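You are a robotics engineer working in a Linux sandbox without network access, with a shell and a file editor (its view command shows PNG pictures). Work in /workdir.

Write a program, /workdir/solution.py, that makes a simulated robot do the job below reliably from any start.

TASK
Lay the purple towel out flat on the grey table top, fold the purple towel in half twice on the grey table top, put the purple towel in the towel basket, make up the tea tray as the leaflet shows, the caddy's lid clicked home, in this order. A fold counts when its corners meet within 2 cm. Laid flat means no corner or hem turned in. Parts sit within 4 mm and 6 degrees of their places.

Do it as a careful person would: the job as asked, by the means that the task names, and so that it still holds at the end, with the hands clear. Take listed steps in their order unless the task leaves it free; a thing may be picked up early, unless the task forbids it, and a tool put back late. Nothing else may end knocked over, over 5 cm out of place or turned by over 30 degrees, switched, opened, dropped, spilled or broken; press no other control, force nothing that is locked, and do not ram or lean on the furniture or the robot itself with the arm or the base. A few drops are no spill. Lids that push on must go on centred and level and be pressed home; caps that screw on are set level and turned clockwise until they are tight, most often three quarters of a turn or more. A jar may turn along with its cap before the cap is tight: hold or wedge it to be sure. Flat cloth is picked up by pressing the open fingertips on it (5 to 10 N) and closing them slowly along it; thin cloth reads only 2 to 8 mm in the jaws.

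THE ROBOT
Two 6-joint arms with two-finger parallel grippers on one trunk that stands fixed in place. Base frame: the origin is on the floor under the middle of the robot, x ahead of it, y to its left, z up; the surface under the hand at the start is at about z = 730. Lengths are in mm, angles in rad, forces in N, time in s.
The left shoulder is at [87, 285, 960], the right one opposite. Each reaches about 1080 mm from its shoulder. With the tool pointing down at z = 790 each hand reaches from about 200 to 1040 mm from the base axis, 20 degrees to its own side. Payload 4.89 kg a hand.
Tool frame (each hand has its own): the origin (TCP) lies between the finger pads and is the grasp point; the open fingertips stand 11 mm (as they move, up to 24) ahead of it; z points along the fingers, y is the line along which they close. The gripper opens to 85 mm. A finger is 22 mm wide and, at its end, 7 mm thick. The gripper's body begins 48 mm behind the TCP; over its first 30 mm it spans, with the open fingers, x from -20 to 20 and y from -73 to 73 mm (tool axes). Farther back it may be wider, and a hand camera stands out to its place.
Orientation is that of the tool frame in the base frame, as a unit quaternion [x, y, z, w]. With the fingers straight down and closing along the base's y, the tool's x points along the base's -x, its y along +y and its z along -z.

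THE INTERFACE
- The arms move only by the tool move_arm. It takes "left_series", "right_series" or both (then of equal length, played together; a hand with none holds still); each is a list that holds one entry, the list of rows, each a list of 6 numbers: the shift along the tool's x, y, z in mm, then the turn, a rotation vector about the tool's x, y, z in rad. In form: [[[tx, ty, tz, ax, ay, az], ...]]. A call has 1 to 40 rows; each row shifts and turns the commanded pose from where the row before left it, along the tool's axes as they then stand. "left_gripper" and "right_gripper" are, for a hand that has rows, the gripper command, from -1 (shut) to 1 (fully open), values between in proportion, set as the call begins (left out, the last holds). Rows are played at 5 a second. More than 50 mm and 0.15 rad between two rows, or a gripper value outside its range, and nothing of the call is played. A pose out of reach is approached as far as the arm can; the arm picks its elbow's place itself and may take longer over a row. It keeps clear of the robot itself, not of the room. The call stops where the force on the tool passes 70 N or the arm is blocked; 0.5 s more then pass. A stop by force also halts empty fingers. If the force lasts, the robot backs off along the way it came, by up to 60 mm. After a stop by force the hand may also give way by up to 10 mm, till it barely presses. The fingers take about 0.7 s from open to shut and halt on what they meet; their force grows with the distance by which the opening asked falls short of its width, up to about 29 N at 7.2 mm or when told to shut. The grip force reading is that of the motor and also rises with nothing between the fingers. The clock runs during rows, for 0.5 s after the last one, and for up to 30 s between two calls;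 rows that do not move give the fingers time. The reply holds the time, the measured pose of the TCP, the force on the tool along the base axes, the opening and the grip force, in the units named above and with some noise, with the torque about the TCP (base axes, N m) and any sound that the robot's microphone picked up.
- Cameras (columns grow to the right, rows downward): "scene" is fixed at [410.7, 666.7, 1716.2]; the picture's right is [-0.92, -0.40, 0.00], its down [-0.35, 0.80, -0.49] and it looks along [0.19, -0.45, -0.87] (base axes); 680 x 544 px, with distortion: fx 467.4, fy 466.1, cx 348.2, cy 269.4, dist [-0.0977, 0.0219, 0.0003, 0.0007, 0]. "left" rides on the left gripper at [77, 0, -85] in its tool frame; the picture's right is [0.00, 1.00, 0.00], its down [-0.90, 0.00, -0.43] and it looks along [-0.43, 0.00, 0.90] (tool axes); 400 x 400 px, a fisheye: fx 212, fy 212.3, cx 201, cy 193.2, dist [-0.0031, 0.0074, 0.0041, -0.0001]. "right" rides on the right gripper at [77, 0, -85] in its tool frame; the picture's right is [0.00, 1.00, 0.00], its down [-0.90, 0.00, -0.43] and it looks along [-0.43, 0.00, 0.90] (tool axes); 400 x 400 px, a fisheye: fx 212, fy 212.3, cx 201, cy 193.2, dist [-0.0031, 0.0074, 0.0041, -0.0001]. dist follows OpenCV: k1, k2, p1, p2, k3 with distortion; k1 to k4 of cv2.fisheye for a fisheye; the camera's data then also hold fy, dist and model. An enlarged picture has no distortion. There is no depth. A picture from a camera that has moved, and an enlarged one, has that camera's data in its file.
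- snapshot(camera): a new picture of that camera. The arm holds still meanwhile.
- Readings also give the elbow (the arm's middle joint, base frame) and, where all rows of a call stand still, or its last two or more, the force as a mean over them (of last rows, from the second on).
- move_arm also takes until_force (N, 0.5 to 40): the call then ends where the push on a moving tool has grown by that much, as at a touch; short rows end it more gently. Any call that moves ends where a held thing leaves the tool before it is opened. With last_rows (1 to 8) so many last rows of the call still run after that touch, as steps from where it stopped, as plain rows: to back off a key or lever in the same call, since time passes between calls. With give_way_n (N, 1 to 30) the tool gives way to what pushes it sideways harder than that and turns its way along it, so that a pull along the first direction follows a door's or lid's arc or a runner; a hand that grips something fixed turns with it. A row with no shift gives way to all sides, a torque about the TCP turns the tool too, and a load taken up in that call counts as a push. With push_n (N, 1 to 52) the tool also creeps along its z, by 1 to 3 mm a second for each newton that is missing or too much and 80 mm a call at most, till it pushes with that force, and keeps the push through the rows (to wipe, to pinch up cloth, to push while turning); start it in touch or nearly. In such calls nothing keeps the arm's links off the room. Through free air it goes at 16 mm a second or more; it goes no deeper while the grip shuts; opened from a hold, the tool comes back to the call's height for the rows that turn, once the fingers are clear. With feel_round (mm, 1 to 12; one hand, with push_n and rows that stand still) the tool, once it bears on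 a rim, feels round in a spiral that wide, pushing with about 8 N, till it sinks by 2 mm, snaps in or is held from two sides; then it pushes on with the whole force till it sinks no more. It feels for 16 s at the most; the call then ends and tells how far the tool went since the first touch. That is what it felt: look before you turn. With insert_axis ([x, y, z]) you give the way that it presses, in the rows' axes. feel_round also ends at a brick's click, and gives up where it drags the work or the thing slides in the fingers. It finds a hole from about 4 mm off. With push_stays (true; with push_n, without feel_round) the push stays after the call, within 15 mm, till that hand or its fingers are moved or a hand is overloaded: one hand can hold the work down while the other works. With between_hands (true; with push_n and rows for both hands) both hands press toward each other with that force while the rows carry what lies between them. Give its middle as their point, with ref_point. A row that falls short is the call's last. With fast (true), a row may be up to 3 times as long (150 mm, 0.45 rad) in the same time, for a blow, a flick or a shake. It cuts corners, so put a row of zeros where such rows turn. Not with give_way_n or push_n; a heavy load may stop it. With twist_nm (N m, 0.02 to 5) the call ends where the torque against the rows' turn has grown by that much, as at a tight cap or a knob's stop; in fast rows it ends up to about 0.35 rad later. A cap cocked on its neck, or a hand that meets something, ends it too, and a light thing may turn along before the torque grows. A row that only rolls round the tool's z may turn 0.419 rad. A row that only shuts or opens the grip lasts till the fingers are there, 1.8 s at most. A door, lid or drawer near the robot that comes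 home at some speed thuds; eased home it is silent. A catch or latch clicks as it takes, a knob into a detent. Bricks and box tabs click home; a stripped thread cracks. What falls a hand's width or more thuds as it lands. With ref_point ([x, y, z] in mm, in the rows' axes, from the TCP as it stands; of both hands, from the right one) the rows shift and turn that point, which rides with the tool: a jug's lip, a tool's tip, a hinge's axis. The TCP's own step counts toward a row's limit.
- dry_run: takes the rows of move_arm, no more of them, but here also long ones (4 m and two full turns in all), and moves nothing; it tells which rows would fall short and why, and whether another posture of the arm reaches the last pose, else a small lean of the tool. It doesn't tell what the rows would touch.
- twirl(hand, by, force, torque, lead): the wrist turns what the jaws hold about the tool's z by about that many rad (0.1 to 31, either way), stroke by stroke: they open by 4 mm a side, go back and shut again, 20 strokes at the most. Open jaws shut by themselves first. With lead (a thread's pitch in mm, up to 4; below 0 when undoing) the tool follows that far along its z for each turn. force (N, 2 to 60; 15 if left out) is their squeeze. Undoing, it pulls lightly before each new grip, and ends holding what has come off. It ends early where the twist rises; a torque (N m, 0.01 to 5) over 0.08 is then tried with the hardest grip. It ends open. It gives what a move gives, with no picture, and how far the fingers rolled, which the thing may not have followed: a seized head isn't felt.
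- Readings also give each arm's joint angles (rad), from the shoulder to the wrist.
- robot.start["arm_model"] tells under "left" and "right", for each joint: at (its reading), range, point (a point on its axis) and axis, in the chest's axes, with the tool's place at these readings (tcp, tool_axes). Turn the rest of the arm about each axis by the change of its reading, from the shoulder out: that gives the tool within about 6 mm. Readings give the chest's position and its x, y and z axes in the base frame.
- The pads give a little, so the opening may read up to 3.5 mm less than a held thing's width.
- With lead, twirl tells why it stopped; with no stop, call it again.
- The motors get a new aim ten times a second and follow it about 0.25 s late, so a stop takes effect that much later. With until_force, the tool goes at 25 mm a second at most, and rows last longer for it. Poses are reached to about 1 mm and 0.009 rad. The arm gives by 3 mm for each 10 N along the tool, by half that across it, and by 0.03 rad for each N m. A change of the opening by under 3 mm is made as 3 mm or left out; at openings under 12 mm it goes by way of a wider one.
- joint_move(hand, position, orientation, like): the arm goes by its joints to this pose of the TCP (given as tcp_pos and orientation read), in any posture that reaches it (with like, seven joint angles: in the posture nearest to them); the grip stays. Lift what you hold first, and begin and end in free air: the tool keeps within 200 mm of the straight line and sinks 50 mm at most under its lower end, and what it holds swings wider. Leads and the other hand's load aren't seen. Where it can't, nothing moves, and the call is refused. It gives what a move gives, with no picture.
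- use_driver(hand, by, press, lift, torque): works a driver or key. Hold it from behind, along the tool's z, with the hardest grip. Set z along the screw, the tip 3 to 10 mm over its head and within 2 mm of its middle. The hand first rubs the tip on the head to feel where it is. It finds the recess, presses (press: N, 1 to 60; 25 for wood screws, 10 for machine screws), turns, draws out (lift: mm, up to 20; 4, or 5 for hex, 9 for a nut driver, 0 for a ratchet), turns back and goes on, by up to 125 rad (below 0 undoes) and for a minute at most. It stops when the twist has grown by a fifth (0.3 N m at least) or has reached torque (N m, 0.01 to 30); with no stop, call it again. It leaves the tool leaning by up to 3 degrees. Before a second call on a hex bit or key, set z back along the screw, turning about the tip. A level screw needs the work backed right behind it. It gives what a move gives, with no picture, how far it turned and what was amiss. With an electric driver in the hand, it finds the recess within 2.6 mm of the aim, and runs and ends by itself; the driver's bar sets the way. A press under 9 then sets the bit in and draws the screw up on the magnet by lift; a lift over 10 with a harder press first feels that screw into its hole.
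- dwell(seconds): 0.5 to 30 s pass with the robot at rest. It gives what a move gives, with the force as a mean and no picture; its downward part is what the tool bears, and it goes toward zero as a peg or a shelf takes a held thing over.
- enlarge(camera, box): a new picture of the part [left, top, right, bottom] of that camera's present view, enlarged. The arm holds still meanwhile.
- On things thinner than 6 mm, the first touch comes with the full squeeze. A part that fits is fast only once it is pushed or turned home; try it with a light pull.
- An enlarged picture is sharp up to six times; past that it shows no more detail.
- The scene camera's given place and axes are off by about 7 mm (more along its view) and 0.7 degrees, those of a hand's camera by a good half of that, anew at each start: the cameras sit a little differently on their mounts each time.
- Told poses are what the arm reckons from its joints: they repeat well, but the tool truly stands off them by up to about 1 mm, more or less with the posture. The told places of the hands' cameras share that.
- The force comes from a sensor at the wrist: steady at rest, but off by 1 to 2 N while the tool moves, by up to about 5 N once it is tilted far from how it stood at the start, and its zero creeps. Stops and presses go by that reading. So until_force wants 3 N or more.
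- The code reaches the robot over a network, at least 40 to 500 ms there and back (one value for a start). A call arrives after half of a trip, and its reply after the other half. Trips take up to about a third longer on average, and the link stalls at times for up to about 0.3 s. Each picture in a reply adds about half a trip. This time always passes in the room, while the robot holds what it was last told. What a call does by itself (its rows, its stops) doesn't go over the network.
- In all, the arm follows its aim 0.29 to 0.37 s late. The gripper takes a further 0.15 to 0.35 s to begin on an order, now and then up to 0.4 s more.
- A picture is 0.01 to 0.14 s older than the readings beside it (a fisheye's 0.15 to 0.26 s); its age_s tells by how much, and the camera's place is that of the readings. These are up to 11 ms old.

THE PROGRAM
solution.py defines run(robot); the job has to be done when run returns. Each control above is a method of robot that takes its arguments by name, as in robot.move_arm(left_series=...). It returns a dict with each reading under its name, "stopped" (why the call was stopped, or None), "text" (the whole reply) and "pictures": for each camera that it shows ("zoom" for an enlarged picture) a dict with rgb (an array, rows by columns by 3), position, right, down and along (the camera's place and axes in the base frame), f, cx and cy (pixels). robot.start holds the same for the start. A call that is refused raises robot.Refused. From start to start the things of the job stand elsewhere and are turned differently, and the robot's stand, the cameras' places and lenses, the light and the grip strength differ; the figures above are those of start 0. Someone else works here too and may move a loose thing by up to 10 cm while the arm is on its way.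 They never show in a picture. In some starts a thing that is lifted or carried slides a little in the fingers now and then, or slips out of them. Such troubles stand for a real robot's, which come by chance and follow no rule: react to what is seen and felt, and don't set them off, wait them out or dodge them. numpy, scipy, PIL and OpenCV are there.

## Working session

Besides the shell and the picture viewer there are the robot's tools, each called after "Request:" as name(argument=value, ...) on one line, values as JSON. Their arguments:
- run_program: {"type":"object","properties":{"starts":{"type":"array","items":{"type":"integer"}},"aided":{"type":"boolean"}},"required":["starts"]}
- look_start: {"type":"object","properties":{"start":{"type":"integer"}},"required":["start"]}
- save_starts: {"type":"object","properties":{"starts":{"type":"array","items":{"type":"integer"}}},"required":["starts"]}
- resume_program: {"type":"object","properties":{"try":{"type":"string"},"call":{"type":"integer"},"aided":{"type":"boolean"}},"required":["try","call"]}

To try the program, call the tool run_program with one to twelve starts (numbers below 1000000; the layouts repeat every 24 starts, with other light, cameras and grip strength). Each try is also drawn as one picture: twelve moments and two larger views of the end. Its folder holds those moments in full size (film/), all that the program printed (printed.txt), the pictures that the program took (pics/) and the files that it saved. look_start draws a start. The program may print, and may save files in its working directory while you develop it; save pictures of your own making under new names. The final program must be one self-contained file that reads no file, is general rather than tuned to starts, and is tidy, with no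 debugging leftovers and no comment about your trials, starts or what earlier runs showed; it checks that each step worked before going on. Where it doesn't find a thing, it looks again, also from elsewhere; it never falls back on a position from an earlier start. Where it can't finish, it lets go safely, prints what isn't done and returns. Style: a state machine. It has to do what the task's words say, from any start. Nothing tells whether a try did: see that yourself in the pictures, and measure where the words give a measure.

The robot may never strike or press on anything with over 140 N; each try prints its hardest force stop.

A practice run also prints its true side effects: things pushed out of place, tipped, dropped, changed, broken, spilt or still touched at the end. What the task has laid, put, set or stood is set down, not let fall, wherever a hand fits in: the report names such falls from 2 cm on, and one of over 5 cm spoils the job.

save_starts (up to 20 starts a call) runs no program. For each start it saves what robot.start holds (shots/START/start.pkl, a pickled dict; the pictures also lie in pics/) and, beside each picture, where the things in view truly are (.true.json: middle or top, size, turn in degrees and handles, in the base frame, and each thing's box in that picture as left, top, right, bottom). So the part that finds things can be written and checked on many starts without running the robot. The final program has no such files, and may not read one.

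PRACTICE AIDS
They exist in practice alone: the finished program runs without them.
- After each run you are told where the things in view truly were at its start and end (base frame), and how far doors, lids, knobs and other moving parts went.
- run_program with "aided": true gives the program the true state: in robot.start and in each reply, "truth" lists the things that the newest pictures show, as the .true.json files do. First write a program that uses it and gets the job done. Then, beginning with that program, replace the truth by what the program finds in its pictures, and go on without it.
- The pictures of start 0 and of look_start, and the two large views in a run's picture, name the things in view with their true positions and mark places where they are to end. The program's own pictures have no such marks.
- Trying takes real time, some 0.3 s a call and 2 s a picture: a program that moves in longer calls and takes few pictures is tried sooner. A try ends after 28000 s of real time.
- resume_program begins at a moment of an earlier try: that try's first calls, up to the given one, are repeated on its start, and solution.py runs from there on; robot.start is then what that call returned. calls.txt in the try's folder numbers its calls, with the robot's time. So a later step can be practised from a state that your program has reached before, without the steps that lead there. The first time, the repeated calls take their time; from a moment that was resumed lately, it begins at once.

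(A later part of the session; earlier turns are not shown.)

```bash
cd /workdir; cat src/g_job.py
```

```text
# ----------------------------------------------------------------------- job

class Job:
    """The state machine: each state does one step, checks it and names the next state."""

    MOST_VISITS = {"survey": 16, "make_room": 40, "spread": 10, "turn_pad": 6, "assemble": 45, "recover": 30}

    def __init__(self, robot):
        self.rig, self.world = Rig(robot), World()
        self.surveyor = Surveyor(self.rig, self.world)
        self.planner = Planner(self.rig, self.world)
        self.mover = Mover(self.rig, self.world)
        self.towel = Towel(self.rig, self.world)
        self.failures = (Trouble, robot.Refused)
        self.corners = None
        self.tray_home = None
        self.stowed = False

    def run(self, state="survey"):
        visits = Counter()
        while state:
            visits[state] += 1
            if visits[state] > self.MOST_VISITS.get(state, 60):
                print(f"Giving up: too many tries at '{state}'.")
                break
            STATE(self, state)
            try:
                state = getattr(self, state)()
            except Replan as reason:
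                print(f"Planning anew: {reason}.")
            except self.failures as reason:
                print(f"Trouble in '{state}': {reason}.")
                NOTE("TROUBLE", state, reason)
                state = "recover"
        self.finish()

    # States

    def survey(self):
        missing = self.surveyor.survey()
        NOTE("missing", missing)
        if self.stowed:
            return "return_tray"
        if "towel" in missing:
            raise Trouble("the towel was not found")
        return "make_room"

    def make_room(self):
        """Clear the folding place, one part at a time, and slide the tray aside if need be."""
        world, towel = self.world, self.towel
        towel.look(towel.middle())
        towel.zone, shift = self.choose_folding_place()
        NOTE("zone", towel.zone, shift)

        hand = towel.landing()[-1]

        def gap(points):
            return np.min([box_gap(points, towel.zone, 0, np.full(2, TOWEL_SIDE / 2)) - 48,
                           -depth_inside(world.towel, points[:, :2]) - 35, self.tray_lane(points, shift),
                           segment_gap(points, hand, backed_off(hand, 150)) - 50], 0)

        self.clear(gap)
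        if shift:
            world.set_tray(self.surveyor.measure("tray", world.tray))
            if self.tray_home is None:
                self.tray_home = world.tray
            self.mover.slide_tray(shift)
            world.set_tray(self.surveyor.measure("tray", world.tray))
        return self.judge_towel(towel.middle())

    def judge_towel(self, centre):
        """Look at the towel and name the state that it needs next."""
        self.corners = self.towel.tidy_corners(self.towel.look(centre))
        if JUDGED(self):
            return "return_tray"
        if self.corners is None:
            return "spread"
        if self.towel.in_basket():
            self.stowed = True
            return "return_tray"
        if self.towel.folds < 2:
            return ("fold_first", "fold_second")[self.towel.folds]
        inward = self.towel.open_corner(self.corners)[1]
        return "stow" if abs(bearing(inward) - Towel.PAD_BEARING) < 20 else "turn_pad"

    def spread(self):
        self.towel.spread()
        return self.judge_towel(self.towel.zone)

    def fold_first(self):
        self.towel.fold_first(self.corners)
        return self.judge_towel(self.corners.T @ [3, 3, 1, 1] / 8)

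    def fold_second(self):
        self.towel.fold_second(self.corners)
        return self.judge_towel(self.corners.T @ [3, 1, 1, 3] / 8)

    def turn_pad(self):
        return self.judge_towel(self.towel.turn_pad(self.corners))

    def stow(self):
        self.world.basket = self.surveyor.measure("basket", self.world.basket)
        self.towel.stow(self.corners)
        return self.judge_towel(self.world.basket[:2])

    def return_tray(self):
        world = self.world
        if not world.top_parts():
            world.set_tray(self.surveyor.measure("tray", world.tray))
        if self.tray_home is not None:
            shift = self.tray_home[1] - world.tray[1]
            if abs(shift) > 12:
                self.clear(lambda points: self.tray_lane(points, shift))
                self.mover.slide_tray(shift)
                return "return_tray"
            self.tray_home = None
        return "assemble"

    def assemble(self):
        """Make one move toward the leaflet's next step."""
        world, planner = self.world, self.planner
        step = next((step for step in LEAFLET if not world.seated(step)), None)
        if step is None:
            return "inspect"
        seat = world.seat(step)
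        parts = sorted((part for part in world.loose_parts() if part.kind == step.kind),
                       key=lambda part: distance(part.place, seat))
        if not parts:
            raise Trouble(f"the {step.kind} was not found")
        self.clear(lambda points: box_gap(points, world.tray, world.tray[3], TRAY_HALF - 12))
        move = first(planner.to_seat(part, seat) for part in parts)
        if move:
            NOTE("seat", move.part.kind, move.part.place, move.side, move.grasp.at(move.part.place), move.target)
            self.mover.seat(move, step)
            move.part.step = step
            self.surveyor.check_seat(move.part)
            return "assemble"
        neighbours = sorted((other for other in world.loose_parts() if other not in parts),
                            key=lambda other: distance(other.place, parts[0].place))
        move = first(chain((planner.to_spot(part, seat=seat) for part in parts),
                           (planner.to_spot(other, lambda points: np.linalg.norm(points - parts[0].place[:2], axis=1) - 150)
                            for other in neighbours[:2])))
        if move is None:
            raise Trouble(f"the {step.kind} cannot be reached")
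        NOTE("relay", move.part.kind, move.part.place, move.side, move.grasp.at(move.part.place), move.target)
        self.mover.park(move)
        return "assemble"

    def inspect(self):
        """A last look at the finished tray."""
        if not all(map(self.world.seated, LEAFLET)):
            return "assemble"
        for part in self.world.top_parts():
            self.surveyor.check_seat(part)
        return None

    def recover(self):
        """Put down whatever is held and take the hands out, so that the table can be read anew."""
        for step in (self.towel.lay_down, self.mover.put_back, self.rig.withdraw):
            try:
                step()
            except self.failures as reason:
                print(f"Trouble while recovering: {reason}.")
        self.towel.holders, self.mover.holding = [], None
        return "survey"

    def finish(self):
        self.recover()
        try:
            self.rig.rest(*SIDES)
        except self.failures as reason:
            print(f"The hands did not reach their rest: {reason}.")
        undone = ["the towel"] * (not self.stowed) + [step.kind for step in LEAFLET if not self.world.seated(step)]
        print("Not done: " + ", ".join(undone) + "." if undone else "The job is done.")

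    # Helpers

    def choose_folding_place(self):
        """Where the towel will lie flat, and how far the tray has to make room for it."""
        world, half = self.world, np.full(2, TOWEL_SIDE / 2)
        x = world.front + Towel.NEAR_HEM + half[0]
        tray, basket = wall_discs(world.tray, TRAY_HALF, 20), wall_discs(world.basket, BASKET_HALF, 28)
        away = np.sign(world.tray[1] - world.basket[1])
        choices = []
        for shift, y in product(away * np.arange(0, 200, 10), np.arange(world.right + 200, world.left - 200, 5)):
            zone = np.array([x, y])
            spare = min(box_gap(tray[:, :2] + [0, shift], zone, 0, half).min() - 22,
                        box_gap(basket, zone, 0, half).min() - 42)
            if spare > -12 and all(self.rig.arms[side].reaches(np.array([x + half[0], y + sign * half[1], 760, 0, 0, 0]))
                                  for side, sign in zip(SIDES, (1, -1))):
                crowd = sum(box_gap(part.place, zone, 0, half) < 78 for part in world.loose_parts())
                choices.append((100 * (shift != 0) + abs(shift) + 12 * crowd - 3 * min(spare, 12) - 10 * min(spare, 0), y, shift))
        if not choices:
            raise Trouble("there is no room to spread the towel")
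        _, y, shift = min(choices)
        return np.array([x, y]), shift

    def tray_lane(self, points, shift):
        """How far points are from what the tray and the hand need to slide by a shift."""
        tray = self.world.tray
        if not shift:
            return np.full(len(points), np.inf)
        gaps = [box_gap(points, tray[:2] + [0, shift * share], tray[3], TRAY_HALF) - 12 for share in (0.5, 1)]
        hand = tray[:2] + [0, shift + np.sign(shift) * 120]
        return np.min([*gaps, np.linalg.norm(points[:, :2] - hand, axis=1) - 60], 0)

    def clear(self, gap):
        """Park the loose parts that reach into a region, given by the distance from it."""
        for _ in range(len(LEAFLET) + 1):
            in_the_way = [part for part in self.world.loose_parts() if (gap(part.discs()) < part.discs()[:, 2]).any()]
            if not in_the_way:
                return
            move = first(self.planner.to_spot(part, lambda points: gap(points) - 8)
                         for part in sorted(in_the_way, key=lambda part: -part.place[1]))
            if move is None:
                break
            NOTE("park", move.part.kind, move.part.place, move.side, move.grasp.at(move.part.place), move.target)
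            self.mover.park(move)
        raise Trouble(f"the {in_the_way[0].kind} cannot be moved out of the way")


def first(candidates):
    return next(filter(None, candidates), None)


def run(robot):
    Job(robot).run()
```

```bash
cd /workdir; cat src/a_geometry.py src/b_rig.py
```

```text
"""Fold the purple towel into its basket, then make up the tea tray.

Lengths are in mm and angles in degrees, in the robot's base frame. A tool pose
is [x, y, z, yaw, lean, roll]: with all angles zero the fingers point straight
down and close along y. Lean tips them toward the yawed x, roll toward the yawed y.
"""
from collections import Counter
from dataclasses import dataclass
from itertools import chain, product

import cv2
import numpy as np
from scipy.optimize import least_squares
from scipy.spatial.transform import Rotation

SIDES = ("left", "right")
OTHER = {"left": "right", "right": "left"}
UP = np.array([0.0, 0.0, 1.0])
TOOL_DOWN = np.diag([-1.0, 1.0, -1.0])
CAMERA_ON_TOOL = np.array([77.0, 0.0, -85.0])
FULL_OPEN = 85.0
TABLE_Z = 730.0
TABLE_LENGTH = 1360.0
TABLE_MARGIN = 10.0


class Trouble(Exception):
    """A step did not work and has to be tried afresh."""


class Slip(Trouble):
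    """The hand felt something leave its fingers."""


class Replan(Trouble):
    """A step has to be planned anew, but what is known of the table still holds."""


# ---------------------------------------------------------------- geometry

def unit(vector):
    vector = np.asarray(vector, float)
    return vector / max(np.linalg.norm(vector), 1e-9)


def distance(a, b):
    return float(np.linalg.norm(np.asarray(a, float)[:2] - np.asarray(b, float)[:2]))


def heading(angle):
    angle = np.radians(angle)
    return np.stack([np.cos(angle), np.sin(angle)], -1)


def bearing(vector):
    return float(np.degrees(np.arctan2(vector[1], vector[0])))


def wrap(angle, period=360.0):
    return (angle + period / 2) % period - period / 2


def turned(points, angle):
    """Points (x, y or x, y, z) turned about the vertical."""
    points = np.array(points, float)
    cos, sin = heading(angle)
    points[..., :2] = points[..., :2] @ np.array([[cos, sin], [-sin, cos]])
    return points


def at_height(points, z):
    points = np.asarray(points, float)[..., :2]
    return np.concatenate([points, np.broadcast_to(z, points.shape[:-1])[..., None]], -1)


def segment_gap(points, a, b):
    """Distance of points from the line segment a-b, in plan."""
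    offsets = np.asarray(points, float)[..., :2] - a[:2]
    along = b[:2] - a[:2]
    share = np.clip(offsets @ along / max(along @ along, 1e-9), 0, 1)
    return np.linalg.norm(offsets - share[..., None] * along, axis=-1)


def box_gap(points, centre, yaw, half):
    """Distance of points from a rectangle, in plan; negative inside."""
    excess = np.abs(turned(np.asarray(points, float)[..., :2] - centre[:2], -yaw)) - half
    return np.linalg.norm(np.maximum(excess, 0), axis=-1) + np.minimum(excess.max(-1), 0)


def rotation(vector):
    return cv2.Rodrigues(np.array(vector, float))[0]


def tool_axes(pose):
    yaw, lean, roll = np.radians(pose[3:])
    return rotation([0, 0, yaw]) @ rotation([roll, -lean, 0]) @ TOOL_DOWN


def pose_from(position, axes):
    fingers = axes[:, 2]
    tilt = unit(fingers[:2]) * np.arccos(np.clip(-fingers[2], -1, 1))
    upright = rotation([-tilt[1], tilt[0], 0]) @ axes @ TOOL_DOWN
    yaw = bearing(upright[:2, 0])
    return np.array([*position, yaw, *np.degrees(turned(tilt, -yaw))])


def shifted(pose, shift):
    return np.concatenate([pose[:3] + shift, pose[3:]])


def with_height(pose, z):
    return shifted(pose, UP * (z - pose[2]))


def backed_off(pose, length):
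    return shifted(pose, -length * tool_axes(pose)[:, 2])


def carried(pose, start, end):
    """A pose moved along with a thing that goes from one place (x, y, z, yaw) to another."""
    turn = end[3] - start[3]
    return np.array([*(end[:3] + turned(pose[:3] - start[:3], turn)), pose[3] + turn, *pose[4:]])


def local_point(place, offset):
    """A point given in a thing's own frame, in the base frame."""
    return place[:3] + turned(offset, place[3])


def tips_ahead(width):
    """How far the fingertips stand ahead of the TCP at an opening."""
    return float(np.interp(width, [0, 20, 40, 60, 85], [24, 23.5, 21.5, 18, 11]))


def tip_pose(tip, width, yaw, lean=0.0, roll=0.0):
    """The tool pose that puts the middle of the fingertips at a point."""
    return backed_off(np.array([*tip, yaw, lean, roll], float), tips_ahead(width))


def gripper_points(width):
    """Points on the gripper's hull, in tool axes."""
    half, tip = width / 2, tips_ahead(width)
    rows = [(11, half + 1, tip), (11, half + 7, tip), (8, half + 14, tip - 6),
            (11, half + 7, tip - 20), (8, half + 14, tip - 22), (13, half + 14, tip - 40),
            (15, half + 33, tip - 45), (15, (half + 105) / 2, tip - 68), (15, 71, tip - 88),
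            (20, 20, -48), (38, 20, -100), (20, 38, -100), (45, 20, -170), (20, 45, -170)]
    points = [(sx * x, sy * y, z) for x, y, z in rows for sx in (-1, 0, 1) for sy in (-1, 1)]
    camera = [(63, -93), (85, -82), (100, -110), (-31, -83), (-57, -83)]
    return np.array(points + [(x, y, z) for x, z in camera for y in (-19, 0, 19)], float)


# -------------------------------------------------------------------- robot

class Arm:
    """What one arm can reach without changing its posture."""

    ROLL_LIMIT = 166.0

    def __init__(self, side, start):
        model = start["arm_model"][side]
        point, axis = np.array(model["point"]), np.array(model["axis"])
        across = axis[1]

        def in_plane(vector):
            return np.linalg.norm(vector - across * (vector @ across))

        self.base = point[0] + start["chest position"]
        self.offset = (point[5] - point[0]) @ across
        self.span = in_plane(point[3] - point[1]) + in_plane(point[4] - point[3])
        self.wrist_link = abs((point[6] - point[5]) @ axis[5])
        self.hand_length = abs((model["tcp"] - point[5]) @ axis[6])
        self.right_limit = -520.0

    def posture(self, pose):
        """The forearm's far end, the normal of the arm's plane and the wrist's roll."""
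        axes = tool_axes(pose)
        wrist = pose[:3] - self.hand_length * axes[:, 2] - self.base
        sine = np.clip(self.offset / np.hypot(*wrist[:2]), -1, 1)
        across = at_height(heading(bearing(wrist) - np.degrees(np.arcsin(sine)) + 90), 0.0)
        outward = unit(np.cross(axes[:, 2], across))
        roll = np.degrees(np.arctan2(-axes[:, 1] @ outward, -axes[:, 0] @ outward))
        return wrist - self.wrist_link * outward - self.offset * across, across, roll

    def reaches(self, pose, spare=10.0):
        forearm, across, roll = self.posture(pose)
        return bool(178 < np.linalg.norm(forearm) < self.span - spare
                    and abs(roll) < self.ROLL_LIMIT
                    and abs(tool_axes(pose)[:, 2] @ across) < 0.85
                    and self.base[1] + forearm[1] > self.right_limit)

    def within(self, pose):
        """The pose, drawn in toward the shoulder as far as the arm is too short for it."""
        inward = at_height(unit(self.base[:2] - pose[:2]), 0.0)
        while np.linalg.norm(self.posture(pose)[0]) > self.span - 6 and distance(pose, self.base) > 400:
            pose = shifted(pose, inward * 3)
        return pose

    def unwound(self, pose):
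        """The same pose, its yaw counted the way the wrist gets there."""
        _, across, roll = self.posture(pose)
        natural = bearing(across) - 90 + roll
        pose = np.array(pose, float)
        pose[3] = natural + wrap(pose[3] - natural)
        return pose


class Rig:
    """Moves, grips and pictures, in poses of the base frame."""

    SAFE_Z = 885.0
    VIEW_BIAS = 5.0

    def __init__(self, robot):
        self.robot = robot
        self.reading = robot.start
        self.snaps = 0
        self.arms = {side: Arm(side, robot.start) for side in SIDES}
        self.lenses = {side: robot.start["pictures"][side] for side in SIDES}
        self.mounts = {side: np.zeros(6) for side in SIDES}
        self.greys = {side: None for side in SIDES}
        self.rest_poses = {"left": np.array([370.0, 520, 1020, 0, 0, 0]),
                           "right": np.array([370.0, -380, 1020, 0, 0, 0])}
        self.camera_axes = {side: tool_axes(self.pose(side)).T @ View(self.lenses[side]).axes
                            for side in SIDES}
        # Rows start from the commanded pose, which the measured one misses by a little.
        self.aims = {side: self.pose(side) for side in SIDES}

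    def pose(self, side):
        axes = Rotation.from_quat(self.reading[side + "_orientation"]).as_matrix()
        return self.arms[side].unwound(pose_from(self.reading[side + "_tcp_pos"], axes))

    def width(self, side):
        return self.reading[side + "_grip_width"]

    def force(self, side):
        return np.array(self.reading[side + "_contact_force"])

    def move(self, paths, speed=220.0, grip=None, wait=0, **options):
        """Lead each hand through its poses, in step. True if a touch ended the move."""
        paths = {side: [self.arms[side].within(pose) for pose in poses] for side, poses in paths.items()}
        for _ in range(2):
            if self._play(paths, speed, grip, wait, options):
                return True
            paths = {side: poses[-1:] for side, poses in paths.items()
                     if poses and np.linalg.norm(self.pose(side)[:3] - poses[-1][:3]) > 20}
            if not paths or "push_n" in options:
                return False
            NOTE("ASTRAY", {side: (self.pose(side), poses[-1]) for side, poses in paths.items()})
        raise Trouble(f"the {min(paths)} hand fell short of its goal")

    def _play(self, paths, speed, grip, wait, options):
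        tracks = {side: [self.aims[side]] for side in paths}
        for goals in zip(*paths.values()):
            legs = {side: self.arms[side].unwound(goal) - tracks[side][-1]
                    for side, goal in zip(paths, goals)}
            count = max(max(np.linalg.norm(leg[:3]) * 5 / speed,
                            (abs(leg[3]) + np.linalg.norm(leg[4:])) / 8, 1)
                        for leg in legs.values())
            count = int(np.ceil(count))
            for side, leg in legs.items():
                origin = tracks[side][-1]
                tracks[side] += [origin + leg * (i + 1) / count for i in range(count)]
        series = {side: self._rows(track) + [[0.0] * 6] * wait for side, track in tracks.items()}
        for first in range(0, len(next(iter(series.values()))), 40):
            call = dict(options)
            for side, rows in series.items():
                call[side + "_series"] = [rows[first:first + 40]]
                if grip is not None:
                    call[side + "_gripper"] = float(np.clip(2 * grip / FULL_OPEN - 1, -1, 1))
            self.reading = self.robot.move_arm(**call)
            self.snaps += "heard: snap" in self.reading["text"]
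            stopped = self.reading["stopped"]
            for side, track in tracks.items():
                aim, pose = track[min(first + 40, len(track) - 1)], self.pose(side)
                astray = np.linalg.norm(pose - aim) > 4 or stopped or "push_n" in options
                self.aims[side] = pose if astray else aim
            if stopped and ("feel_round" in options and "it sank" in stopped
                            or "until_force" in options and "as was asked" in stopped):
                return True
            if stopped:
                raise (Slip if "left the tool" in stopped else Trouble)(stopped)
        return False

    @staticmethod
    def _rows(track):
        rows = []
        for here, there in zip(track, track[1:]):
            axes = tool_axes(here)
            turn = Rotation.from_matrix(axes.T @ tool_axes(there)).as_rotvec()
            rows.append([float(v) for v in (*(axes.T @ (there[:3] - here[:3])), *turn)])
        return rows

    def go(self, side, *poses, **options):
        return self.move({side: list(poses)}, **options)

    def grip(self, sides, width, wait=3, **options):
        self.move({side: [] for side in sides}, grip=width, wait=wait, **options)

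    def travel(self, goals, **options):
        """Take empty hands to poses, passing over everything on the table."""
        paths = {}
        for side, goal in goals.items():
            here = self.pose(side)
            paths[side] = [with_height(here, max(here[2], self.SAFE_Z)),
                           with_height(goal, max(goal[2], self.SAFE_Z)), goal]
        self.move(paths, **options)

    def rest(self, *sides):
        away = {side: self.rest_poses[side] for side in sides
                if np.linalg.norm(self.pose(side)[:3] - self.rest_poses[side][:3]) > 30}
        if away:
            self.travel(away)

    def withdraw(self):
        """Ease the fingers of a low hand open and draw it out upward."""
        for side in SIDES:
            pose = self.pose(side)
            if pose[2] < self.SAFE_Z - 5:
                self.grip([side], self.width(side) + 12)
                pose = backed_off(pose, 25)
                self.go(side, pose, with_height(pose, self.SAFE_Z + 25), speed=100)

    def make_way(self, side, *poses):
        """Send the other hand to its rest if it is near where this one is going."""
        other = self.pose(OTHER[side])
        sign = 1 if side == "left" else -1
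        if min(sign * (pose[1] - other[1]) for pose in (self.pose(side), *poses)) < 420:
            self.rest(OTHER[side])

    def view_pose(self, side, target, height, offset=(0.0, 0.0)):
        """A pose whose camera looks on a point from as nearly above as the arm allows."""
        arm = self.arms[side]
        inward = np.sign(self.rest_poses[side][1] * 0.5 - target[1])
        steps = [(back, aside) for back in range(0, 440, 30) for aside in range(0, 330, 40)]
        for back, aside in sorted(steps, key=lambda step: np.hypot(*step)):
            aside *= inward
            camera = np.array([target[0] - back + offset[0], target[1] + aside + offset[1],
                               TABLE_Z + height])
            lean, roll = np.degrees(np.arctan2(target[:2] - camera[:2], height))
            pose = np.array([*camera, 0, lean - self.VIEW_BIAS, roll / 2])
            pose = shifted(pose, -tool_axes(pose) @ CAMERA_ON_TOOL)
            if arm.reaches(pose):
                return pose
        raise Trouble("no place to look from")

    def picture(self, side, target, radius):
        """An enlarged picture of what lies within a radius of a point."""
        pose = self.pose(side)
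        axes = tool_axes(pose)
        lens = View(self.lenses[side])
        lens.position, lens.axes = pose[:3] + axes @ CAMERA_ON_TOOL, axes @ self.camera_axes[side]
        middle = lens.project(target)
        size = lens.rgb.shape[0]
        half = lens.focal[0] * np.arctan(radius / np.linalg.norm(target - lens.position))
        half = int(np.clip(half, size / 12, size / 3))
        left, top = (int(v) for v in np.clip(middle - half, 0, size - 2 * half))
        reply = self.robot.enlarge(camera=side, box=[left, top, left + 2 * half, top + 2 * half])
        return self.view(side, reply["pictures"]["zoom"])

    def view(self, side, picture):
        return View(picture, self.mounts[side], self.greys[side])

    def nearer(self, point):
        return min(SIDES, key=lambda side: distance(self.arms[side].base, point))

    def look(self, side, target, radius, height, offset=(0.0, 0.0)):
        target = at_height(target, TABLE_Z + 15)
        pose = self.view_pose(side, target, height, offset)
        self.make_way(side, pose)
        self.travel({side: pose}, grip=FULL_OPEN, wait=2)
        return self.picture(side, target, radius)
```

```bash
cd /workdir; cat src/e_parts.py src/d_plan.py
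```

```text
# --------------------------------------------------------------------- parts

class Mover:
    """Takes parts from one place to another."""

    def __init__(self, rig, world):
        self.rig, self.world = rig, world
        self.holding = None

    def locate(self, move):
        """Take a part's exact place from a picture made on the way to it."""
        rig, part, side = self.rig, move.part, move.side
        hover = backed_off(move.grasp.at(part.place), LIFT)
        rig.make_way(side, hover)
        rig.travel({side: hover}, grip=openings(part.kind)[0], wait=3)
        view = rig.picture(side, part.place[:3] + UP * 25, 110 if part.kind == "teapot" else 70)
        sightings = spot(view, part.kind, part.place, 16)
        found = sightings[0][0] if sightings else confirm(view, part.kind, part.place)
        if found is None:
            KEEP_FAIL(view, part.kind, part.place)
            raise Trouble(f"the {part.kind} is not where it was")
        if part.kind not in UNROUND:
            found[3] = part.place[3]
        turn, part.place = abs(wrap(found[3] - part.place[3])), found
        if turn > 12:
            raise Replan(f"the {part.kind} is turned otherwise than was thought")

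    def pick(self, move):
        rig, part, side = self.rig, move.part, move.side
        build = BUILDS[part.kind]
        for _ in range(2):
            self.locate(move)
            pose = move.grasp.at(part.place)
            rig.go(side, backed_off(pose, 55), wait=2)
            still = confirm(rig.picture(side, part.place[:3] + UP * 25, 70), part.kind, part.place, 6)
            if still is not None and distance(still, part.place) < 3:
                break
            NOTE("SECOND LOOK", part.kind, None if still is None else still[:2] - part.place[:2])
        if rig.go(side, pose, until_force=6):
            rig.go(side, backed_off(rig.pose(side), 50))
            raise Trouble(f"the fingers met something on the way to the {part.kind}")
        # The fingers centre the part between them; in the other directions it stays as they meet it.
        miss, closing = rig.pose(side)[:3] - pose[:3], tool_axes(pose)[:, 1]
        pose = shifted(pose, miss - closing * (miss @ closing))
        rig.grip([side], 0, wait=5)
        if not build.fills(rig.width(side)):
            raise Trouble(f"the {part.kind} is not properly between the fingers")
        move.grasp = Grasp(carried(pose, part.place, np.zeros(4)), move.grasp.steady)
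        self.holding = move
        rig.go(side, shifted(pose, UP * 20), speed=60)

    def passing_height(self, move, pose, discs):
        """The least height of the tool at which hand and part clear what is under a pose."""
        place = carried(np.zeros(6), move.grasp.pose, pose)[:4]
        part = Part(move.part.kind, place).discs()
        part[:, 3] = place[2]
        hull = pose[:3] + gripper_points(BUILDS[move.part.kind].width) @ tool_axes(pose).T
        own = np.concatenate([part, np.insert(hull, 2, 0, axis=1)])
        apart = np.linalg.norm(own[:, None, :2] - discs[:, :2], axis=-1) - own[:, None, 2] - discs[:, 2]
        rises = (discs[:, 3] + 15 - own[:, None, 3])[apart < 20]
        return pose[2] + rises.max(initial=TABLE_Z + 20 - place[2])

    def way(self, move, goal):
        """A way for the held part to a pose, round what is on the table or closely over it."""
        world, arm = self.world, self.rig.arms[move.side]
        start, goal = self.rig.pose(move.side), arm.unwound(goal)
        discs, length = world.discs(without=move.part), distance(start, goal)
        aside = np.array([*turned(unit(goal[:2] - start[:2]), 90), 0, 0, 0, 0])
        ways = []
        for bulge in ticks(min(length / 2, 240), 60):
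            shares = np.linspace(0, 1, int((length + abs(bulge) + abs(goal[3] - start[3])) / 25) + 2)
            poses = start + np.outer(shares, goal - start) + np.outer(np.sin(np.pi * shares) * bulge, aside)
            heights = np.array([self.passing_height(move, pose, discs) for pose in poses])
            heights[-1] = max(heights[-1], goal[2])
            along = np.cumsum(np.linalg.norm(np.diff(poses[:, :2], axis=0, prepend=poses[:1, :2]), axis=1))
            poses[:, 2] = (heights - np.maximum(np.abs(along[:, None] - along) - 12, 0)).max(1)
            inside = poses[1:-1, :3]
            if not bulge or (all(map(arm.reaches, poses[1:-1])) and (world.border_gap(inside) > 90).all()):
                ways.append((np.maximum(poses[:, 2] - move.grasp.pose[2] - TABLE_Z - 15, 0).sum(), list(poses)))
        return min(ways, key=lambda way: way[0])[1]

    def above(self, move, place):
        """The pose in which the part hangs over a place."""
        pose = move.grasp.at(place)
        clear = self.passing_height(move, pose, self.world.discs(without=move.part))
        return with_height(pose, max(clear, pose[2] + 45, move.grasp.pose[2] + TABLE_Z + 60))

    def carry(self, move):
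        """Bring the part to where the camera sees past it onto its target."""
        pose = self.above(move, move.target)
        aside = at_height(heading(pose[3]), 0.0)
        peek = next((each for each in (shifted(pose, aside * shift) for shift in (55, 30))
                     if not pose[4] and self.rig.arms[move.side].reaches(each)), pose)
        way = self.way(move, peek)
        NOTE("way", [int(p[2] - move.grasp.pose[2] - TABLE_Z) for p in way])
        self.rig.make_way(move.side, *way)
        self.rig.go(move.side, *way, speed=190, wait=3)
        if not BUILDS[move.part.kind].fills(self.rig.width(move.side)):
            self.holding = None
            raise Slip(f"the {move.part.kind} has slipped out")

    def touch_down(self, side, pose, start=22.0):
        """Lower a part from above a pose until it touches. Gives how far above the pose that was."""
        rig = self.rig
        rig.go(side, shifted(pose, UP * start), speed=120)
        heights = [*np.arange(start - 4, 8, -4), *np.arange(7.5, -12, -1.5)]
        if not rig.go(side, *[shifted(pose, UP * height) for height in heights], until_force=4):
            raise Trouble("the part found nothing to stand on")
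        return rig.pose(side)[2] - pose[2]

    def tip_in(self, side, pose, foot):
        """Put the far edge of the teapot's foot into its ring first, so that the ring guides it."""
        rig, far = self.rig, at_height(unit(foot[:2] - pose[:2]), 0.0)
        edge = foot + far * 28
        turn = rotation(np.cross(UP, far) * np.radians(7))
        tipped = pose_from(edge + turn @ (pose[:3] - edge), turn @ tool_axes(pose))
        early = self.touch_down(side, shifted(tipped, -far * 3), 24)
        lift = UP * (early + 0.8)
        rig.go(side, shifted(tipped, far + lift), shifted(pose, far + lift), speed=10)
        NOTE("tipped", early, rig.force(side))
        if not rig.go(side, shifted(pose, far * 0.3 + lift), shifted(pose, far * 0.3 - UP * 8), speed=7, until_force=4):
            raise Trouble("the part found nothing to stand on")
        return rig.pose(side)[2] - pose[2]

    def lower_into(self, move, step, place, start):
        """Lower the held part into its socket; while it meets the rim, try again a little aside."""
        rig, side = self.rig, move.side
        pose = move.grasp.at(place)
        if step.kind == "teapot" and TUNE("tip", True):
            early = self.tip_in(side, pose, place[:3])
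        else:
            early = self.touch_down(side, pose, start)
        NOTE("seated", step.kind, early)
        for angle, radius in ((0, 1.2), (180, 1.2), (90, 1.2), (270, 1.2), (45, 2), (225, 2), (135, 2), (315, 2)):
            if early < step.slack:
                break
            rig.go(side, shifted(rig.pose(side), UP * 4), speed=40)
            early = self.touch_down(side, shifted(pose, at_height(heading(pose[3] + angle) * radius, 0.0)), early + 4)
            NOTE("pecked", angle, radius, early)
        return early < step.slack

    def release(self, move, place):
        rig, side = self.rig, move.side
        rig.grip([side], openings(move.part.kind)[1], wait=4)
        self.holding = None
        move.part.place = np.array(place)
        pose = rig.pose(side)
        clear = backed_off(pose, 30) if move.part.kind == "teapot" else shifted(pose, UP * 30)
        rig.go(side, clear, speed=80)
        rig.go(side, with_height(clear, rig.SAFE_Z))

    def park(self, move):
        """Set a part on a bare spot of the table."""
        rig, side = self.rig, move.side
        self.pick(move)
        self.carry(move)
        view = rig.picture(side, move.target[:3], 80)
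        if view.share("plain", move.target[:3] + ring(0, 34, 0, 60)) < 0.6:
            raise Trouble("the spot for a part is no longer free")
        self.set_down(move, move.target)

    def set_down(self, move, place):
        pose = move.grasp.at(place)
        self.rig.go(move.side, with_height(pose, self.rig.pose(move.side)[2]))
        NOTE("set down", move.part.kind, self.touch_down(move.side, pose))
        self.release(move, place)

    def put_back(self):
        """After trouble, set a part that is still held back where it came from."""
        move = self.holding
        if move and BUILDS[move.part.kind].fills(self.rig.width(move.side)):
            self.rig.go(move.side, *self.way(move, self.above(move, move.part.place)), speed=120)
            self.set_down(move, move.part.place)
        self.holding = None

    def seat(self, move, step):
        """Set a part into its place on the tray."""
        rig, side = self.rig, move.side
        self.pick(move)
        self.carry(move)
        socket = np.array([*move.target[:2], TABLE_Z + step.socket_z, self.world.tray[3]])
        view = rig.picture(side, socket[:3] + UP * SHAPES[step.socket].outline[0, :, 2].mean(), 65)
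        socket = confirm(view, step.socket, socket, 5)
        if socket is None:
            raise Trouble(f"the place for the {step.kind} is not where it was")
        NOTE("socket", step.socket, socket[:2] - move.target[:2])
        place = np.array([*socket[:2], *move.target[2:]])
        pose, snaps = move.grasp.at(place), rig.snaps
        way_in = [with_height(pose, rig.pose(side)[2])]
        if step.kind == "sweet":
            # The teapot's handle overhangs this place: come down beside it and slide under.
            beside = shifted(pose, turned((0, -20, 17), place[3]))
            way_in = [with_height(beside, rig.pose(side)[2]), beside, shifted(pose, UP * 17)]
        rig.go(side, way_in[0])
        if way_in[1:] and rig.go(side, *way_in[1:], until_force=4):
            raise Trouble("the sweet met something on its way under the handle")
        if not self.lower_into(move, step, place, {"strainer": 42, "sweet": 17}.get(step.kind, 24)):
            rig.go(side, *way_in[::-1], speed=60)
            self.put_back()
            raise Replan(f"the {step.kind} does not go into its place")
        if step.kind == "outer lid":
            self.press_home(side, snaps)
            NOTE("pressed", rig.pose(side)[2] - pose[2], rig.snaps - snaps)
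        self.release(move, place)

    def press_home(self, side, snaps):
        """Press the held lid down until the microphone has heard more than so many snaps."""
        for options in ({"push_n": 25}, {"push_n": 32, "feel_round": 3}):
            self.rig.grip([side], 0, wait=6, **options)
            if self.rig.snaps > snaps:
                return
        raise Trouble("the caddy's lid did not click")

    def slide_tray(self, shift):
        """Pull the empty tray sideways by its wall."""
        rig, world = self.rig, self.world
        side = rig.nearer(world.tray)
        quarter = max(range(4), key=lambda each: heading(world.tray[3] + 90 * each)[1] * shift)
        outward = world.tray[3] + 90 * quarter
        wall = at_height(world.tray[:2] + heading(outward) * (TRAY_HALF[quarter % 2] - 2), TABLE_Z + 13.5)
        pose = tip_pose(wall, 4, wrap(outward - 90, 180))
        rig.make_way(side, pose)
        rig.travel({side: shifted(pose, UP * 40)}, grip=22)
        if rig.go(side, pose, until_force=6):
            raise Trouble("the fingers met something on the way to the tray's wall")
        rig.grip([side], 0, wait=5)
        if not 1 < rig.width(side) < 9:
            raise Trouble("the tray's wall is not between the fingers")
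        rig.go(side, shifted(pose, (0, shift, 1)), speed=50)
        rig.grip([side], 22)
        rig.go(side, shifted(rig.pose(side), UP * 40))
        world.set_tray(world.tray + [0, shift, 0, 0])


# ------------------------------------------------------------------ planning

LIFT = 115.0
UNROUND = ("teapot", "sweet")


@dataclass
class Grasp:
    """A way to hold a part: the tool's pose with the part at the origin."""

    pose: np.ndarray
    steady: bool
    cost: float = 0.0

    def at(self, place):
        return carried(self.pose, np.zeros(4), place)


@dataclass
class Move:
    part: Part
    side: str
    grasp: Grasp
    target: np.ndarray


def grasps(kind):
    """All ways to hold a kind of part. Only steady ones are exact enough for the tray."""
    build, found = BUILDS[kind], []
    if kind == "teapot":
        # It is wider than the jaws: they pinch its sloping shoulder, best opposite to the handle.
        for direction, flip in product((-135, *range(-50, 150, 15)), (1, -1)):
            tip = at_height(heading(direction) * 34, build.tip_z)
            found.append(Grasp(tip_pose(tip, build.width, direction - 90 * flip, 0, 28 * flip), True,
                               15 * abs(heading(direction + 5)[0])))
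        return found
    yaws = (0, 180, 20, -20, 160, 200, 35, -35, 145, 215) if kind == "sweet" else range(0, 360, 15)
    for yaw, lean in product(yaws, (0, 15, -15, 25, -25, 35, -35, 45, -45)):
        # The low corner of a leaning fingertip takes the place of its middle.
        sine = np.sin(np.radians(lean))
        tip = at_height(heading(yaw) * 6 * np.sign(lean), build.tip_z + 11 * abs(sine))
        askew = abs(wrap(yaw, 180)) if kind == "sweet" else 0
        for offset in ((-22, 0) if kind == "sweet" and not askew else (0,)):
            steady = not lean and (kind != "sweet" or offset < 0)
            found.append(Grasp(tip_pose(tip + [offset, 0, 0], build.width, yaw, lean), steady,
                               abs(lean) + 1.5 * askew + 5 * (offset < 0)))
    return found


def openings(kind):
    """How wide the jaws open to take a part and to let go of it."""
    width = BUILDS[kind].width
    taking, leaving = {"teapot": (20, 14), "sweet": (36, 7)}.get(kind, (22, 11))
    return min(width + taking, FULL_OPEN), width + leaving


class Planner:
    """Chooses the hand, the grasp and the spot for moving a part."""

    def __init__(self, rig, world):
        self.rig, self.world = rig, world

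    def _cost(self, side, pose, width, discs, picking):
        """What a pose costs, or None if it is out of reach or too tight."""
        arm = self.rig.arms[side]
        above = [shifted(pose, UP * LIFT)] + [backed_off(pose, LIFT)] * picking
        if not all(arm.reaches(each) for each in (pose, *above)):
            return None
        approach = (0, 25, 60) if picking and pose[4:].any() else (0,)
        gap = min(self.world.clearance(discs, backed_off(pose, back), width) for back in approach)
        return None if gap < 3 + 2 * picking else 0.08 * abs(arm.posture(pose)[2]) - 1.5 * min(gap, 18)

    def picks(self, part, place, discs, steady_only):
        """The ways to take a part from a place as (cost, hand, grasp), cheapest first."""
        found = []
        for side, grasp in product(SIDES, grasps(part.kind)):
            if grasp.steady or not steady_only:
                cost = self._cost(side, grasp.at(place), openings(part.kind)[0], discs, True)
                if cost is not None:
                    found.append((cost + grasp.cost, side, grasp))
        return sorted(found, key=lambda pick: pick[0])

    def _best_move(self, part, picks, target, discs):
        """The cheapest pick that can also put the part on a target; round parts may turn."""
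        round_part = part.kind not in UNROUND
        moves, tried = [], set()
        for pick_cost, side, grasp in picks:
            if round_part and (side, grasp.pose[4]) in tried:
                continue
            tried.add((side, grasp.pose[4]))
            for yaw in np.arange(0, 360, 10) if round_part else [target[3]]:
                place = np.array([*target[:3], yaw])
                cost = self._cost(side, grasp.at(place), openings(part.kind)[1], discs, False)
                if cost is not None:
                    turn = abs(wrap(yaw - part.place[3]))
                    moves.append((pick_cost + cost + 0.02 * turn, Move(part, side, grasp, place)))
            if moves and (round_part or len(moves) > 3):
                break
        return min(moves, key=lambda move: move[0], default=(0, None))[1]

    def to_seat(self, part, seat, start=None):
        discs = self.world.discs(without=part)
        return self._best_move(part, self.picks(part, part.place if start is None else start, discs, True), seat, discs)

    def to_spot(self, part, keep_out=None, seat=None):
        """A move to bare table, outside a region; if a seat is given, to where it is one move away."""
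        world = self.world
        discs = world.discs(without=part)
        picks = self.picks(part, part.place, discs, False)
        grid = np.mgrid[world.front:world.front + 500:20, world.right:world.left:20]
        spots = grid.reshape(2, -1).T
        radius = {"teapot": 92, "sweet": 42}.get(part.kind, 30)
        room = world.room(discs, spots) - radius
        usable = room > (12 if part.kind == "teapot" else 30)
        if keep_out is not None:
            usable &= keep_out(spots) > radius
        tray_arm = self.rig.arms[self.rig.nearer(world.tray)]
        stretch = np.linalg.norm(spots - tray_arm.base[:2], axis=1)
        costs = (np.linalg.norm(spots - part.place[:2], axis=1) * 0.3 - 2 * np.minimum(room, 48)
                 + 250 * (stretch > 880) + np.maximum(stretch - 780, 0))
        turns = sorted(range(-180, 180, 20), key=abs) if part.kind in UNROUND else [0]
        reach = {side: self.rig.arms[side].base[:2] for _, side, _ in picks}
        tried = []
        for spot_ in spots[usable][np.argsort(costs[usable])]:
            if (all(distance(spot_, base) > 1050 for base in reach.values())
                    or any(distance(spot_, other) < 35 for other in tried)):
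                continue
            tried.append(spot_)
            for turn in turns:
                target = np.array([*spot_, TABLE_Z, part.place[3] + turn])
                move = self._best_move(part, picks[:40], target, discs)
                if move and (seat is None or self.to_seat(part, seat, move.target)):
                    return move
            if len(tried) > 80:
                break
        return None
```

```bash
cd /workdir; cat src/c_survey.py src/a4_world.py
```

```text
# -------------------------------------------------------------------- survey

class Surveyor:
    """Finds the table and the things on it with the hands' cameras."""

    ROUND_KINDS = ("cup", "caddy", "outer lid", "teapot lid", "strainer", "inner lid")

    def __init__(self, rig, world):
        self.rig, self.world = rig, world
        self.calibrated = set()

    def find_table(self):
        """Learn the table's grey and find its front and left edges; the rest follows from its size."""
        for side, y in (("right", -180), ("left", 320)):
            self.rig.greys[side] = None
            self.rig.greys[side] = self.rig.look(side, np.array([760, y]), 190, 420).grey
        for target in ((540, 660), (540, 520), (540, 800), (640, 660), (440, 660)):
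            view = self.rig.look("left", np.array(target), 230, 430)
            across = ticks(230, 1.0)
            front = self._edge(view, [line((x, target[1] - 200, TABLE_Z), (x, target[1] - 90, TABLE_Z), 20)
                                      for x in target[0] + across], np.array([1, 0, 0]))
            if front is None:
                continue
            left = self._edge(view, [line((front[0] + 20, y, TABLE_Z), (front[0] + 150, y, TABLE_Z), 20)
                                     for y in target[1] + across], np.array([0, -1, 0]))
            if left is not None:
                self.world.front, self.world.left = front[0] + TABLE_MARGIN, left[1] - TABLE_MARGIN
                self.world.right = left[1] - TABLE_LENGTH + TABLE_MARGIN
                self.rig.arms["right"].right_limit = self.world.right + 30
                return
        raise Trouble("the table's corner was not found")

    @staticmethod
    def _edge(view, lines, inward):
        lines = np.array(lines)
        bare = [view.share("plain", lines + inward * depth) * view.share("no dark", lines + inward * depth)
                for depth in (4, 9, -4, -9)]
        scores = view.edge_strength(lines, inward, 1.5).mean(-1) * (np.mean(bare[:2], 0) - np.mean(bare[2:], 0))
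        return lines[scores.argmax(), 0] if scores.max() > 0.15 else None

    def sweep(self, nudge):
        """Pictures of the whole table, as (hand, picture, target)."""
        world, shots = self.world, []
        for column, y in enumerate(np.linspace(world.left - 140, world.right + 140, 5)):
            side = "left" if y > 0 else "right"
            for depth in (130, 400)[::1 if column % 2 == 0 else -1]:
                target = np.array([world.front + depth, y, TABLE_Z])
                view = self.rig.look(side, target, 215, 420 - abs(nudge), (0, nudge))
                shots.append((side, view.picture, target))
        return shots

    def find_leaflet(self, shots):
        """The middle and turn of the standing leaflet's foot: a long, bright edge at the back."""
        world, found = self.world, []
        views = [self.rig.view(side, picture) for side, picture, _ in shots]
        grid = at_height(np.stack(np.meshgrid(ticks(110, 2), ticks(600, 6), indexing="ij"), -1), TABLE_Z)
        for yaw in ticks(10, 1):
            points = turned(grid, yaw) + [world.front + 510, (world.left + world.right) / 2, 0]
            edges = sum(view.edge_strength(points, turned((1, 0, 0), yaw), 3, True) for view in views)
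            edges = edges / np.maximum(sum(view.shows(points) for view in views), 1)
            scores = cv2.blur(edges, (int(LEAFLET_WIDTH / 6), 1), borderType=cv2.BORDER_CONSTANT)
            found.append((scores.max(), *points.reshape(-1, 3)[scores.argmax()], yaw))
        score, *place = max(found)
        NOTE("leaflet", score, np.array(place))
        return np.array(place) if score > 0.2 else None

    def candidates(self, shots, kinds, z=TABLE_Z):
        """Every likely sighting on the table as (score, kind, place), best first."""
        world, found = self.world, []
        for side, picture, target in shots:
            view = self.rig.view(side, picture)
            for kind in kinds:
                for place, score in spot(view, kind, at_height(target, z), 250, 2):
                    if 0 < place[0] - world.front < 570 and world.right < place[1] < world.left:
                        found.append((score, kind, place))
        return sorted(found, key=lambda sighting: -sighting[0])

    def calibrate(self, side, sightings):
        """Learn how a camera sits on its hand by seeing one part from several sides."""
        arm = self.rig.arms[side]
        stations = [(0, 0, 0, 875), (90, 40, -60, 875), (150, 20, 50, 875), (-90, 0, 0, 875), (-60, 30, 0, 1040)]

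        def poses(place):
            found = []
            for yaw, x, y, z in stations:
                choices = (np.array([*(place[:2] + turned((x + dx, y + dy), yaw)), z, yaw, 0, 0])
                           for dx, dy in ((0, 0), (0, 70), (0, -70), (70, 0), (70, 70), (70, -70)))
                found += [pose for pose in choices if arm.reaches(pose)][:1]
            return found

        ranked = sorted((sighting for sighting in sightings if sighting[0] > 0.45),
                        key=lambda sighting: -len(poses(sighting[2])))
        for _, kind, place in ranked[:3]:
            seen = []
            for pose in poses(place):
                self.rig.make_way(side, pose)
                self.rig.travel({side: pose}, wait=3)
                middle = place[:3] + UP * SHAPES[kind].outline[0, :, 2].mean()
                view = View(self.rig.picture(side, middle, 60).picture)
                fitted, score, depth = view.fit(SHAPES[kind], place, 20, depth_span=12)
                if score > 0.25:
                    point = at_height(fitted, middle[2])
                    seen.append((view, point + unit(point - view.position) * depth))
            if len(seen) >= 3:
                mount, misfit = self._solve_mount(seen, middle[2])
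                if misfit < 3:
                    self.rig.mounts[side] = mount
                    self.calibrated.add(side)
                    return
        raise Trouble(f"the {side} camera could not be calibrated")

    @staticmethod
    def _solve_mount(seen, z):
        def misfits(unknowns):
            mount, point = unknowns[:6], at_height(unknowns[6:], z)
            parts = [mount[:3] / 4.0, mount[3:] / 0.45]
            for view, sighted in seen:
                measured = (sighted - view.position) @ view.axes
                expected = ((point - view.position) @ view.axes - mount[:3]) @ rotation(np.radians(mount[3:]))
                far = np.linalg.norm(expected)
                parts += [(unit(measured) * far - expected) / 0.4, [(np.linalg.norm(measured) / far - 1) / 0.012]]
            return np.concatenate(parts)

        result = least_squares(misfits, [0] * 6 + list(seen[0][1][:2]), loss="soft_l1")
        return result.x[:6], np.abs(result.fun[6:]).max()

    def survey(self):
        """Find the tray, the basket, the towel and all loose parts. Gives the kinds not found."""
        world, shots = self.world, []
        if world.front is None:
            self.find_table()
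        for nudge in (0, 90):
            shots += self.sweep(nudge)
            for side in set(SIDES) - self.calibrated:
                self.calibrate(side, self.candidates(shots, self.ROUND_KINDS))
            missing = self._read(shots)
            if not missing:
                break
        if {"leaflet", "tray", "basket"} & set(missing):
            raise Trouble("not found: " + ", ".join(missing))
        return missing

    def _read(self, shots):
        world = self.world
        world.leaflet = self.find_leaflet(shots)
        if world.leaflet is None:
            return ["leaflet"]
        trays = self.candidates(shots, ["tray"])
        baskets = self.candidates(shots, ["basket"]) or self.candidates(shots, ["full basket"])
        NOTE("trays", [round(t[0], 2) for t in trays], "baskets", [round(t[0], 2) for t in baskets])
        if not (trays and baskets):
            return ["basket" if trays else "tray"]
        if not world.top_parts() or distance(trays[0][2], world.tray) > 8:
            world.set_tray(trays[0][2])
        world.basket = baskets[0][2]
        outlines = [towel_outline(self.rig.view(side, picture), target, TABLE_Z + 8, world.tray)[0]
                    for side, picture, target in shots]
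        world.towel = max((outline for outline in outlines if outline is not None), key=area, default=None)
        world.parts = [part for part in world.parts if part.step is not None]
        wanted = [step.kind for step in LEAFLET if not world.seated(step)]
        for z, on_tray in ((TABLE_Z, False), (TABLE_Z + TRAY_FLOOR, True)):
            for score, kind, place in self.candidates(shots, set(wanted), z):
                if (kind in wanted and score > (0.5 if on_tray else 0.36)
                        and (box_gap(place, world.tray, world.tray[3], TRAY_HALF) < 0) == on_tray
                        and all(distance(place, part.place) > 36 for part in world.parts)):
                    world.parts.append(Part(kind, place))
                    wanted.remove(kind)
        return wanted + ["towel"] * (world.towel is None)

    def measure(self, kind, place):
        """The exact place of the tray or the basket, from a close look."""
        view = self.rig.look(self.rig.nearer(place), place, 170, 310)
        found = confirm(view, kind, place, 12, 3)
        if found is None:
            raise Trouble(f"the {kind} is not where it was")
        return found

    def check_seat(self, part):
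        """See that a part which nothing covers sits in its place; if not, it counts as loose again."""
        rig, world = self.rig, self.world
        side = rig.nearer(world.tray)
        tray = confirm(rig.look(side, (world.tray + part.place) / 2, 200, 300), "tray", world.tray, 12, 3)
        if tray is None:
            raise Trouble("the tray is not where it was")
        world.set_tray(tray)
        seat = part.place
        view = rig.picture(side, seat[:3] + UP * 25, 115 if part.kind == "teapot" else 70)
        found = confirm(view, part.kind, seat, 8, 8 * (part.kind == "sweet"))
        KEEP_PART(view, part, seat, found)
        if found is None:
            world.parts.remove(part)
            raise Trouble(f"the {part.kind} is not in its place")
        if part.kind == "teapot":
            found[3] = teapot_yaw(view, found) or found[3]
        askew = abs(wrap(found[3] - seat[3]))
        NOTE("check", part.kind, found[:2] - seat[:2], askew)
        if distance(found, seat) > (2.6 if part.step.z == TRAY_FLOOR else 3.2) or askew > 4.5:
            part.place, part.step = found, None
            raise Replan(f"the {part.kind} sits too far off its place")


# --------------------------------------------------------------------- world

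@dataclass(eq=False)
class Part:
    kind: str
    place: np.ndarray
    step: Step = None

    def discs(self):
        discs = np.array(BUILDS[self.kind].discs, float)
        discs[:, :2] = turned(discs[:, :2], self.place[3]) + self.place[:2]
        discs[:, 3] += self.place[2]
        return discs


def wall_discs(place, half, height):
    points = local_point(place, rectangle(half - 1.5, height, spacing=6, corner=0)[0])
    return np.insert(points, 2, 3.5, axis=1)


class World:
    """Where everything was last seen."""

    def __init__(self):
        self.front = self.left = self.right = None
        self.leaflet = self.tray = self.basket = self.towel = None
        self.parts = []

    def loose_parts(self):
        return [part for part in self.parts if part.step is None]

    def seated(self, step):
        return next((part for part in self.parts if part.step is step), None)

    def top_parts(self):
        """The seated parts that nothing covers."""
        return list({step.seat: self.seated(step) for step in LEAFLET if self.seated(step)}.values())

    def set_tray(self, place):
        """Note the tray's place; what is seated on it goes along."""
        self.tray = place
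        for part in self.parts:
            if part.step is not None:
                part.place = self.seat(part.step)

    def seat(self, step):
        return np.array([*local_point(self.tray, (*step.seat, step.z)), self.tray[3]])

    def towel_discs(self):
        low, high = self.towel.min(0), self.towel.max(0)
        grid = np.mgrid[low[0]:high[0]:20, low[1]:high[1]:20].reshape(2, -1).T
        return np.array([(*point, 14, TABLE_Z + min(30 + depth, 58))
                         for point, depth in zip(grid, depth_inside(self.towel, grid)) if depth > 4]).reshape(-1, 4)

    def discs(self, without=None):
        """Everything on the table as upright discs (x, y, radius, top), but for a part or the "towel"."""
        discs = [wall_discs(self.tray, TRAY_HALF, 20), wall_discs(self.basket, BASKET_HALF, 28)]
        discs += [part.discs() for part in self.parts if part is not without]
        if self.towel is not None and without != "towel":
            discs.append(self.towel_discs())
        return np.concatenate(discs)

    def clearance(self, discs, pose, width):
        """The gripper's least gap to the discs, the table and the leaflet; height counts triple."""
        points = pose[:3] + gripper_points(width) @ tool_axes(pose).T
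        discs = discs[np.linalg.norm(discs[:, :2] - pose[:2], axis=1) < 260]
        beside = np.linalg.norm(points[:, None, :2] - discs[:, :2], axis=-1) - discs[:, 2]
        gap = np.maximum(beside, 3 * (points[:, None, 2] - discs[:, 3])).min(initial=99)
        return min(gap, 3 * (points[:, 2].min() - TABLE_Z), self.leaflet_gap(points).min(),
                   points[:, 1].min() - self.right + 30)

    def leaflet_gap(self, points):
        """How far points are before or beside the leaflet, which leans back."""
        x, y, z = turned(points - self.leaflet[:3], -self.leaflet[3]).T
        return np.maximum(0.45 * z - x - 4, np.abs(y) - LEAFLET_WIDTH / 2 - 12)

    def room(self, discs, spots):
        """How much bare table there is round each spot."""
        gaps = (np.linalg.norm(spots[:, None, :2] - discs[:, :2], axis=-1) - discs[:, 2]).min(1)
        return np.min([gaps, box_gap(spots, self.tray, self.tray[3], TRAY_HALF),
                       box_gap(spots, self.basket, self.basket[3], BASKET_HALF), self.border_gap(spots)], 0)

    def border_gap(self, points):
        """How far points are from the leaflet's foot and, generously, from the table's edges."""
        x, y = points[:, 0], points[:, 1]
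        edges = np.min([x - self.front, self.left - y, y - self.right], 0)
        return np.minimum(edges + 18, self.leaflet_gap(at_height(points, TABLE_Z)))
```

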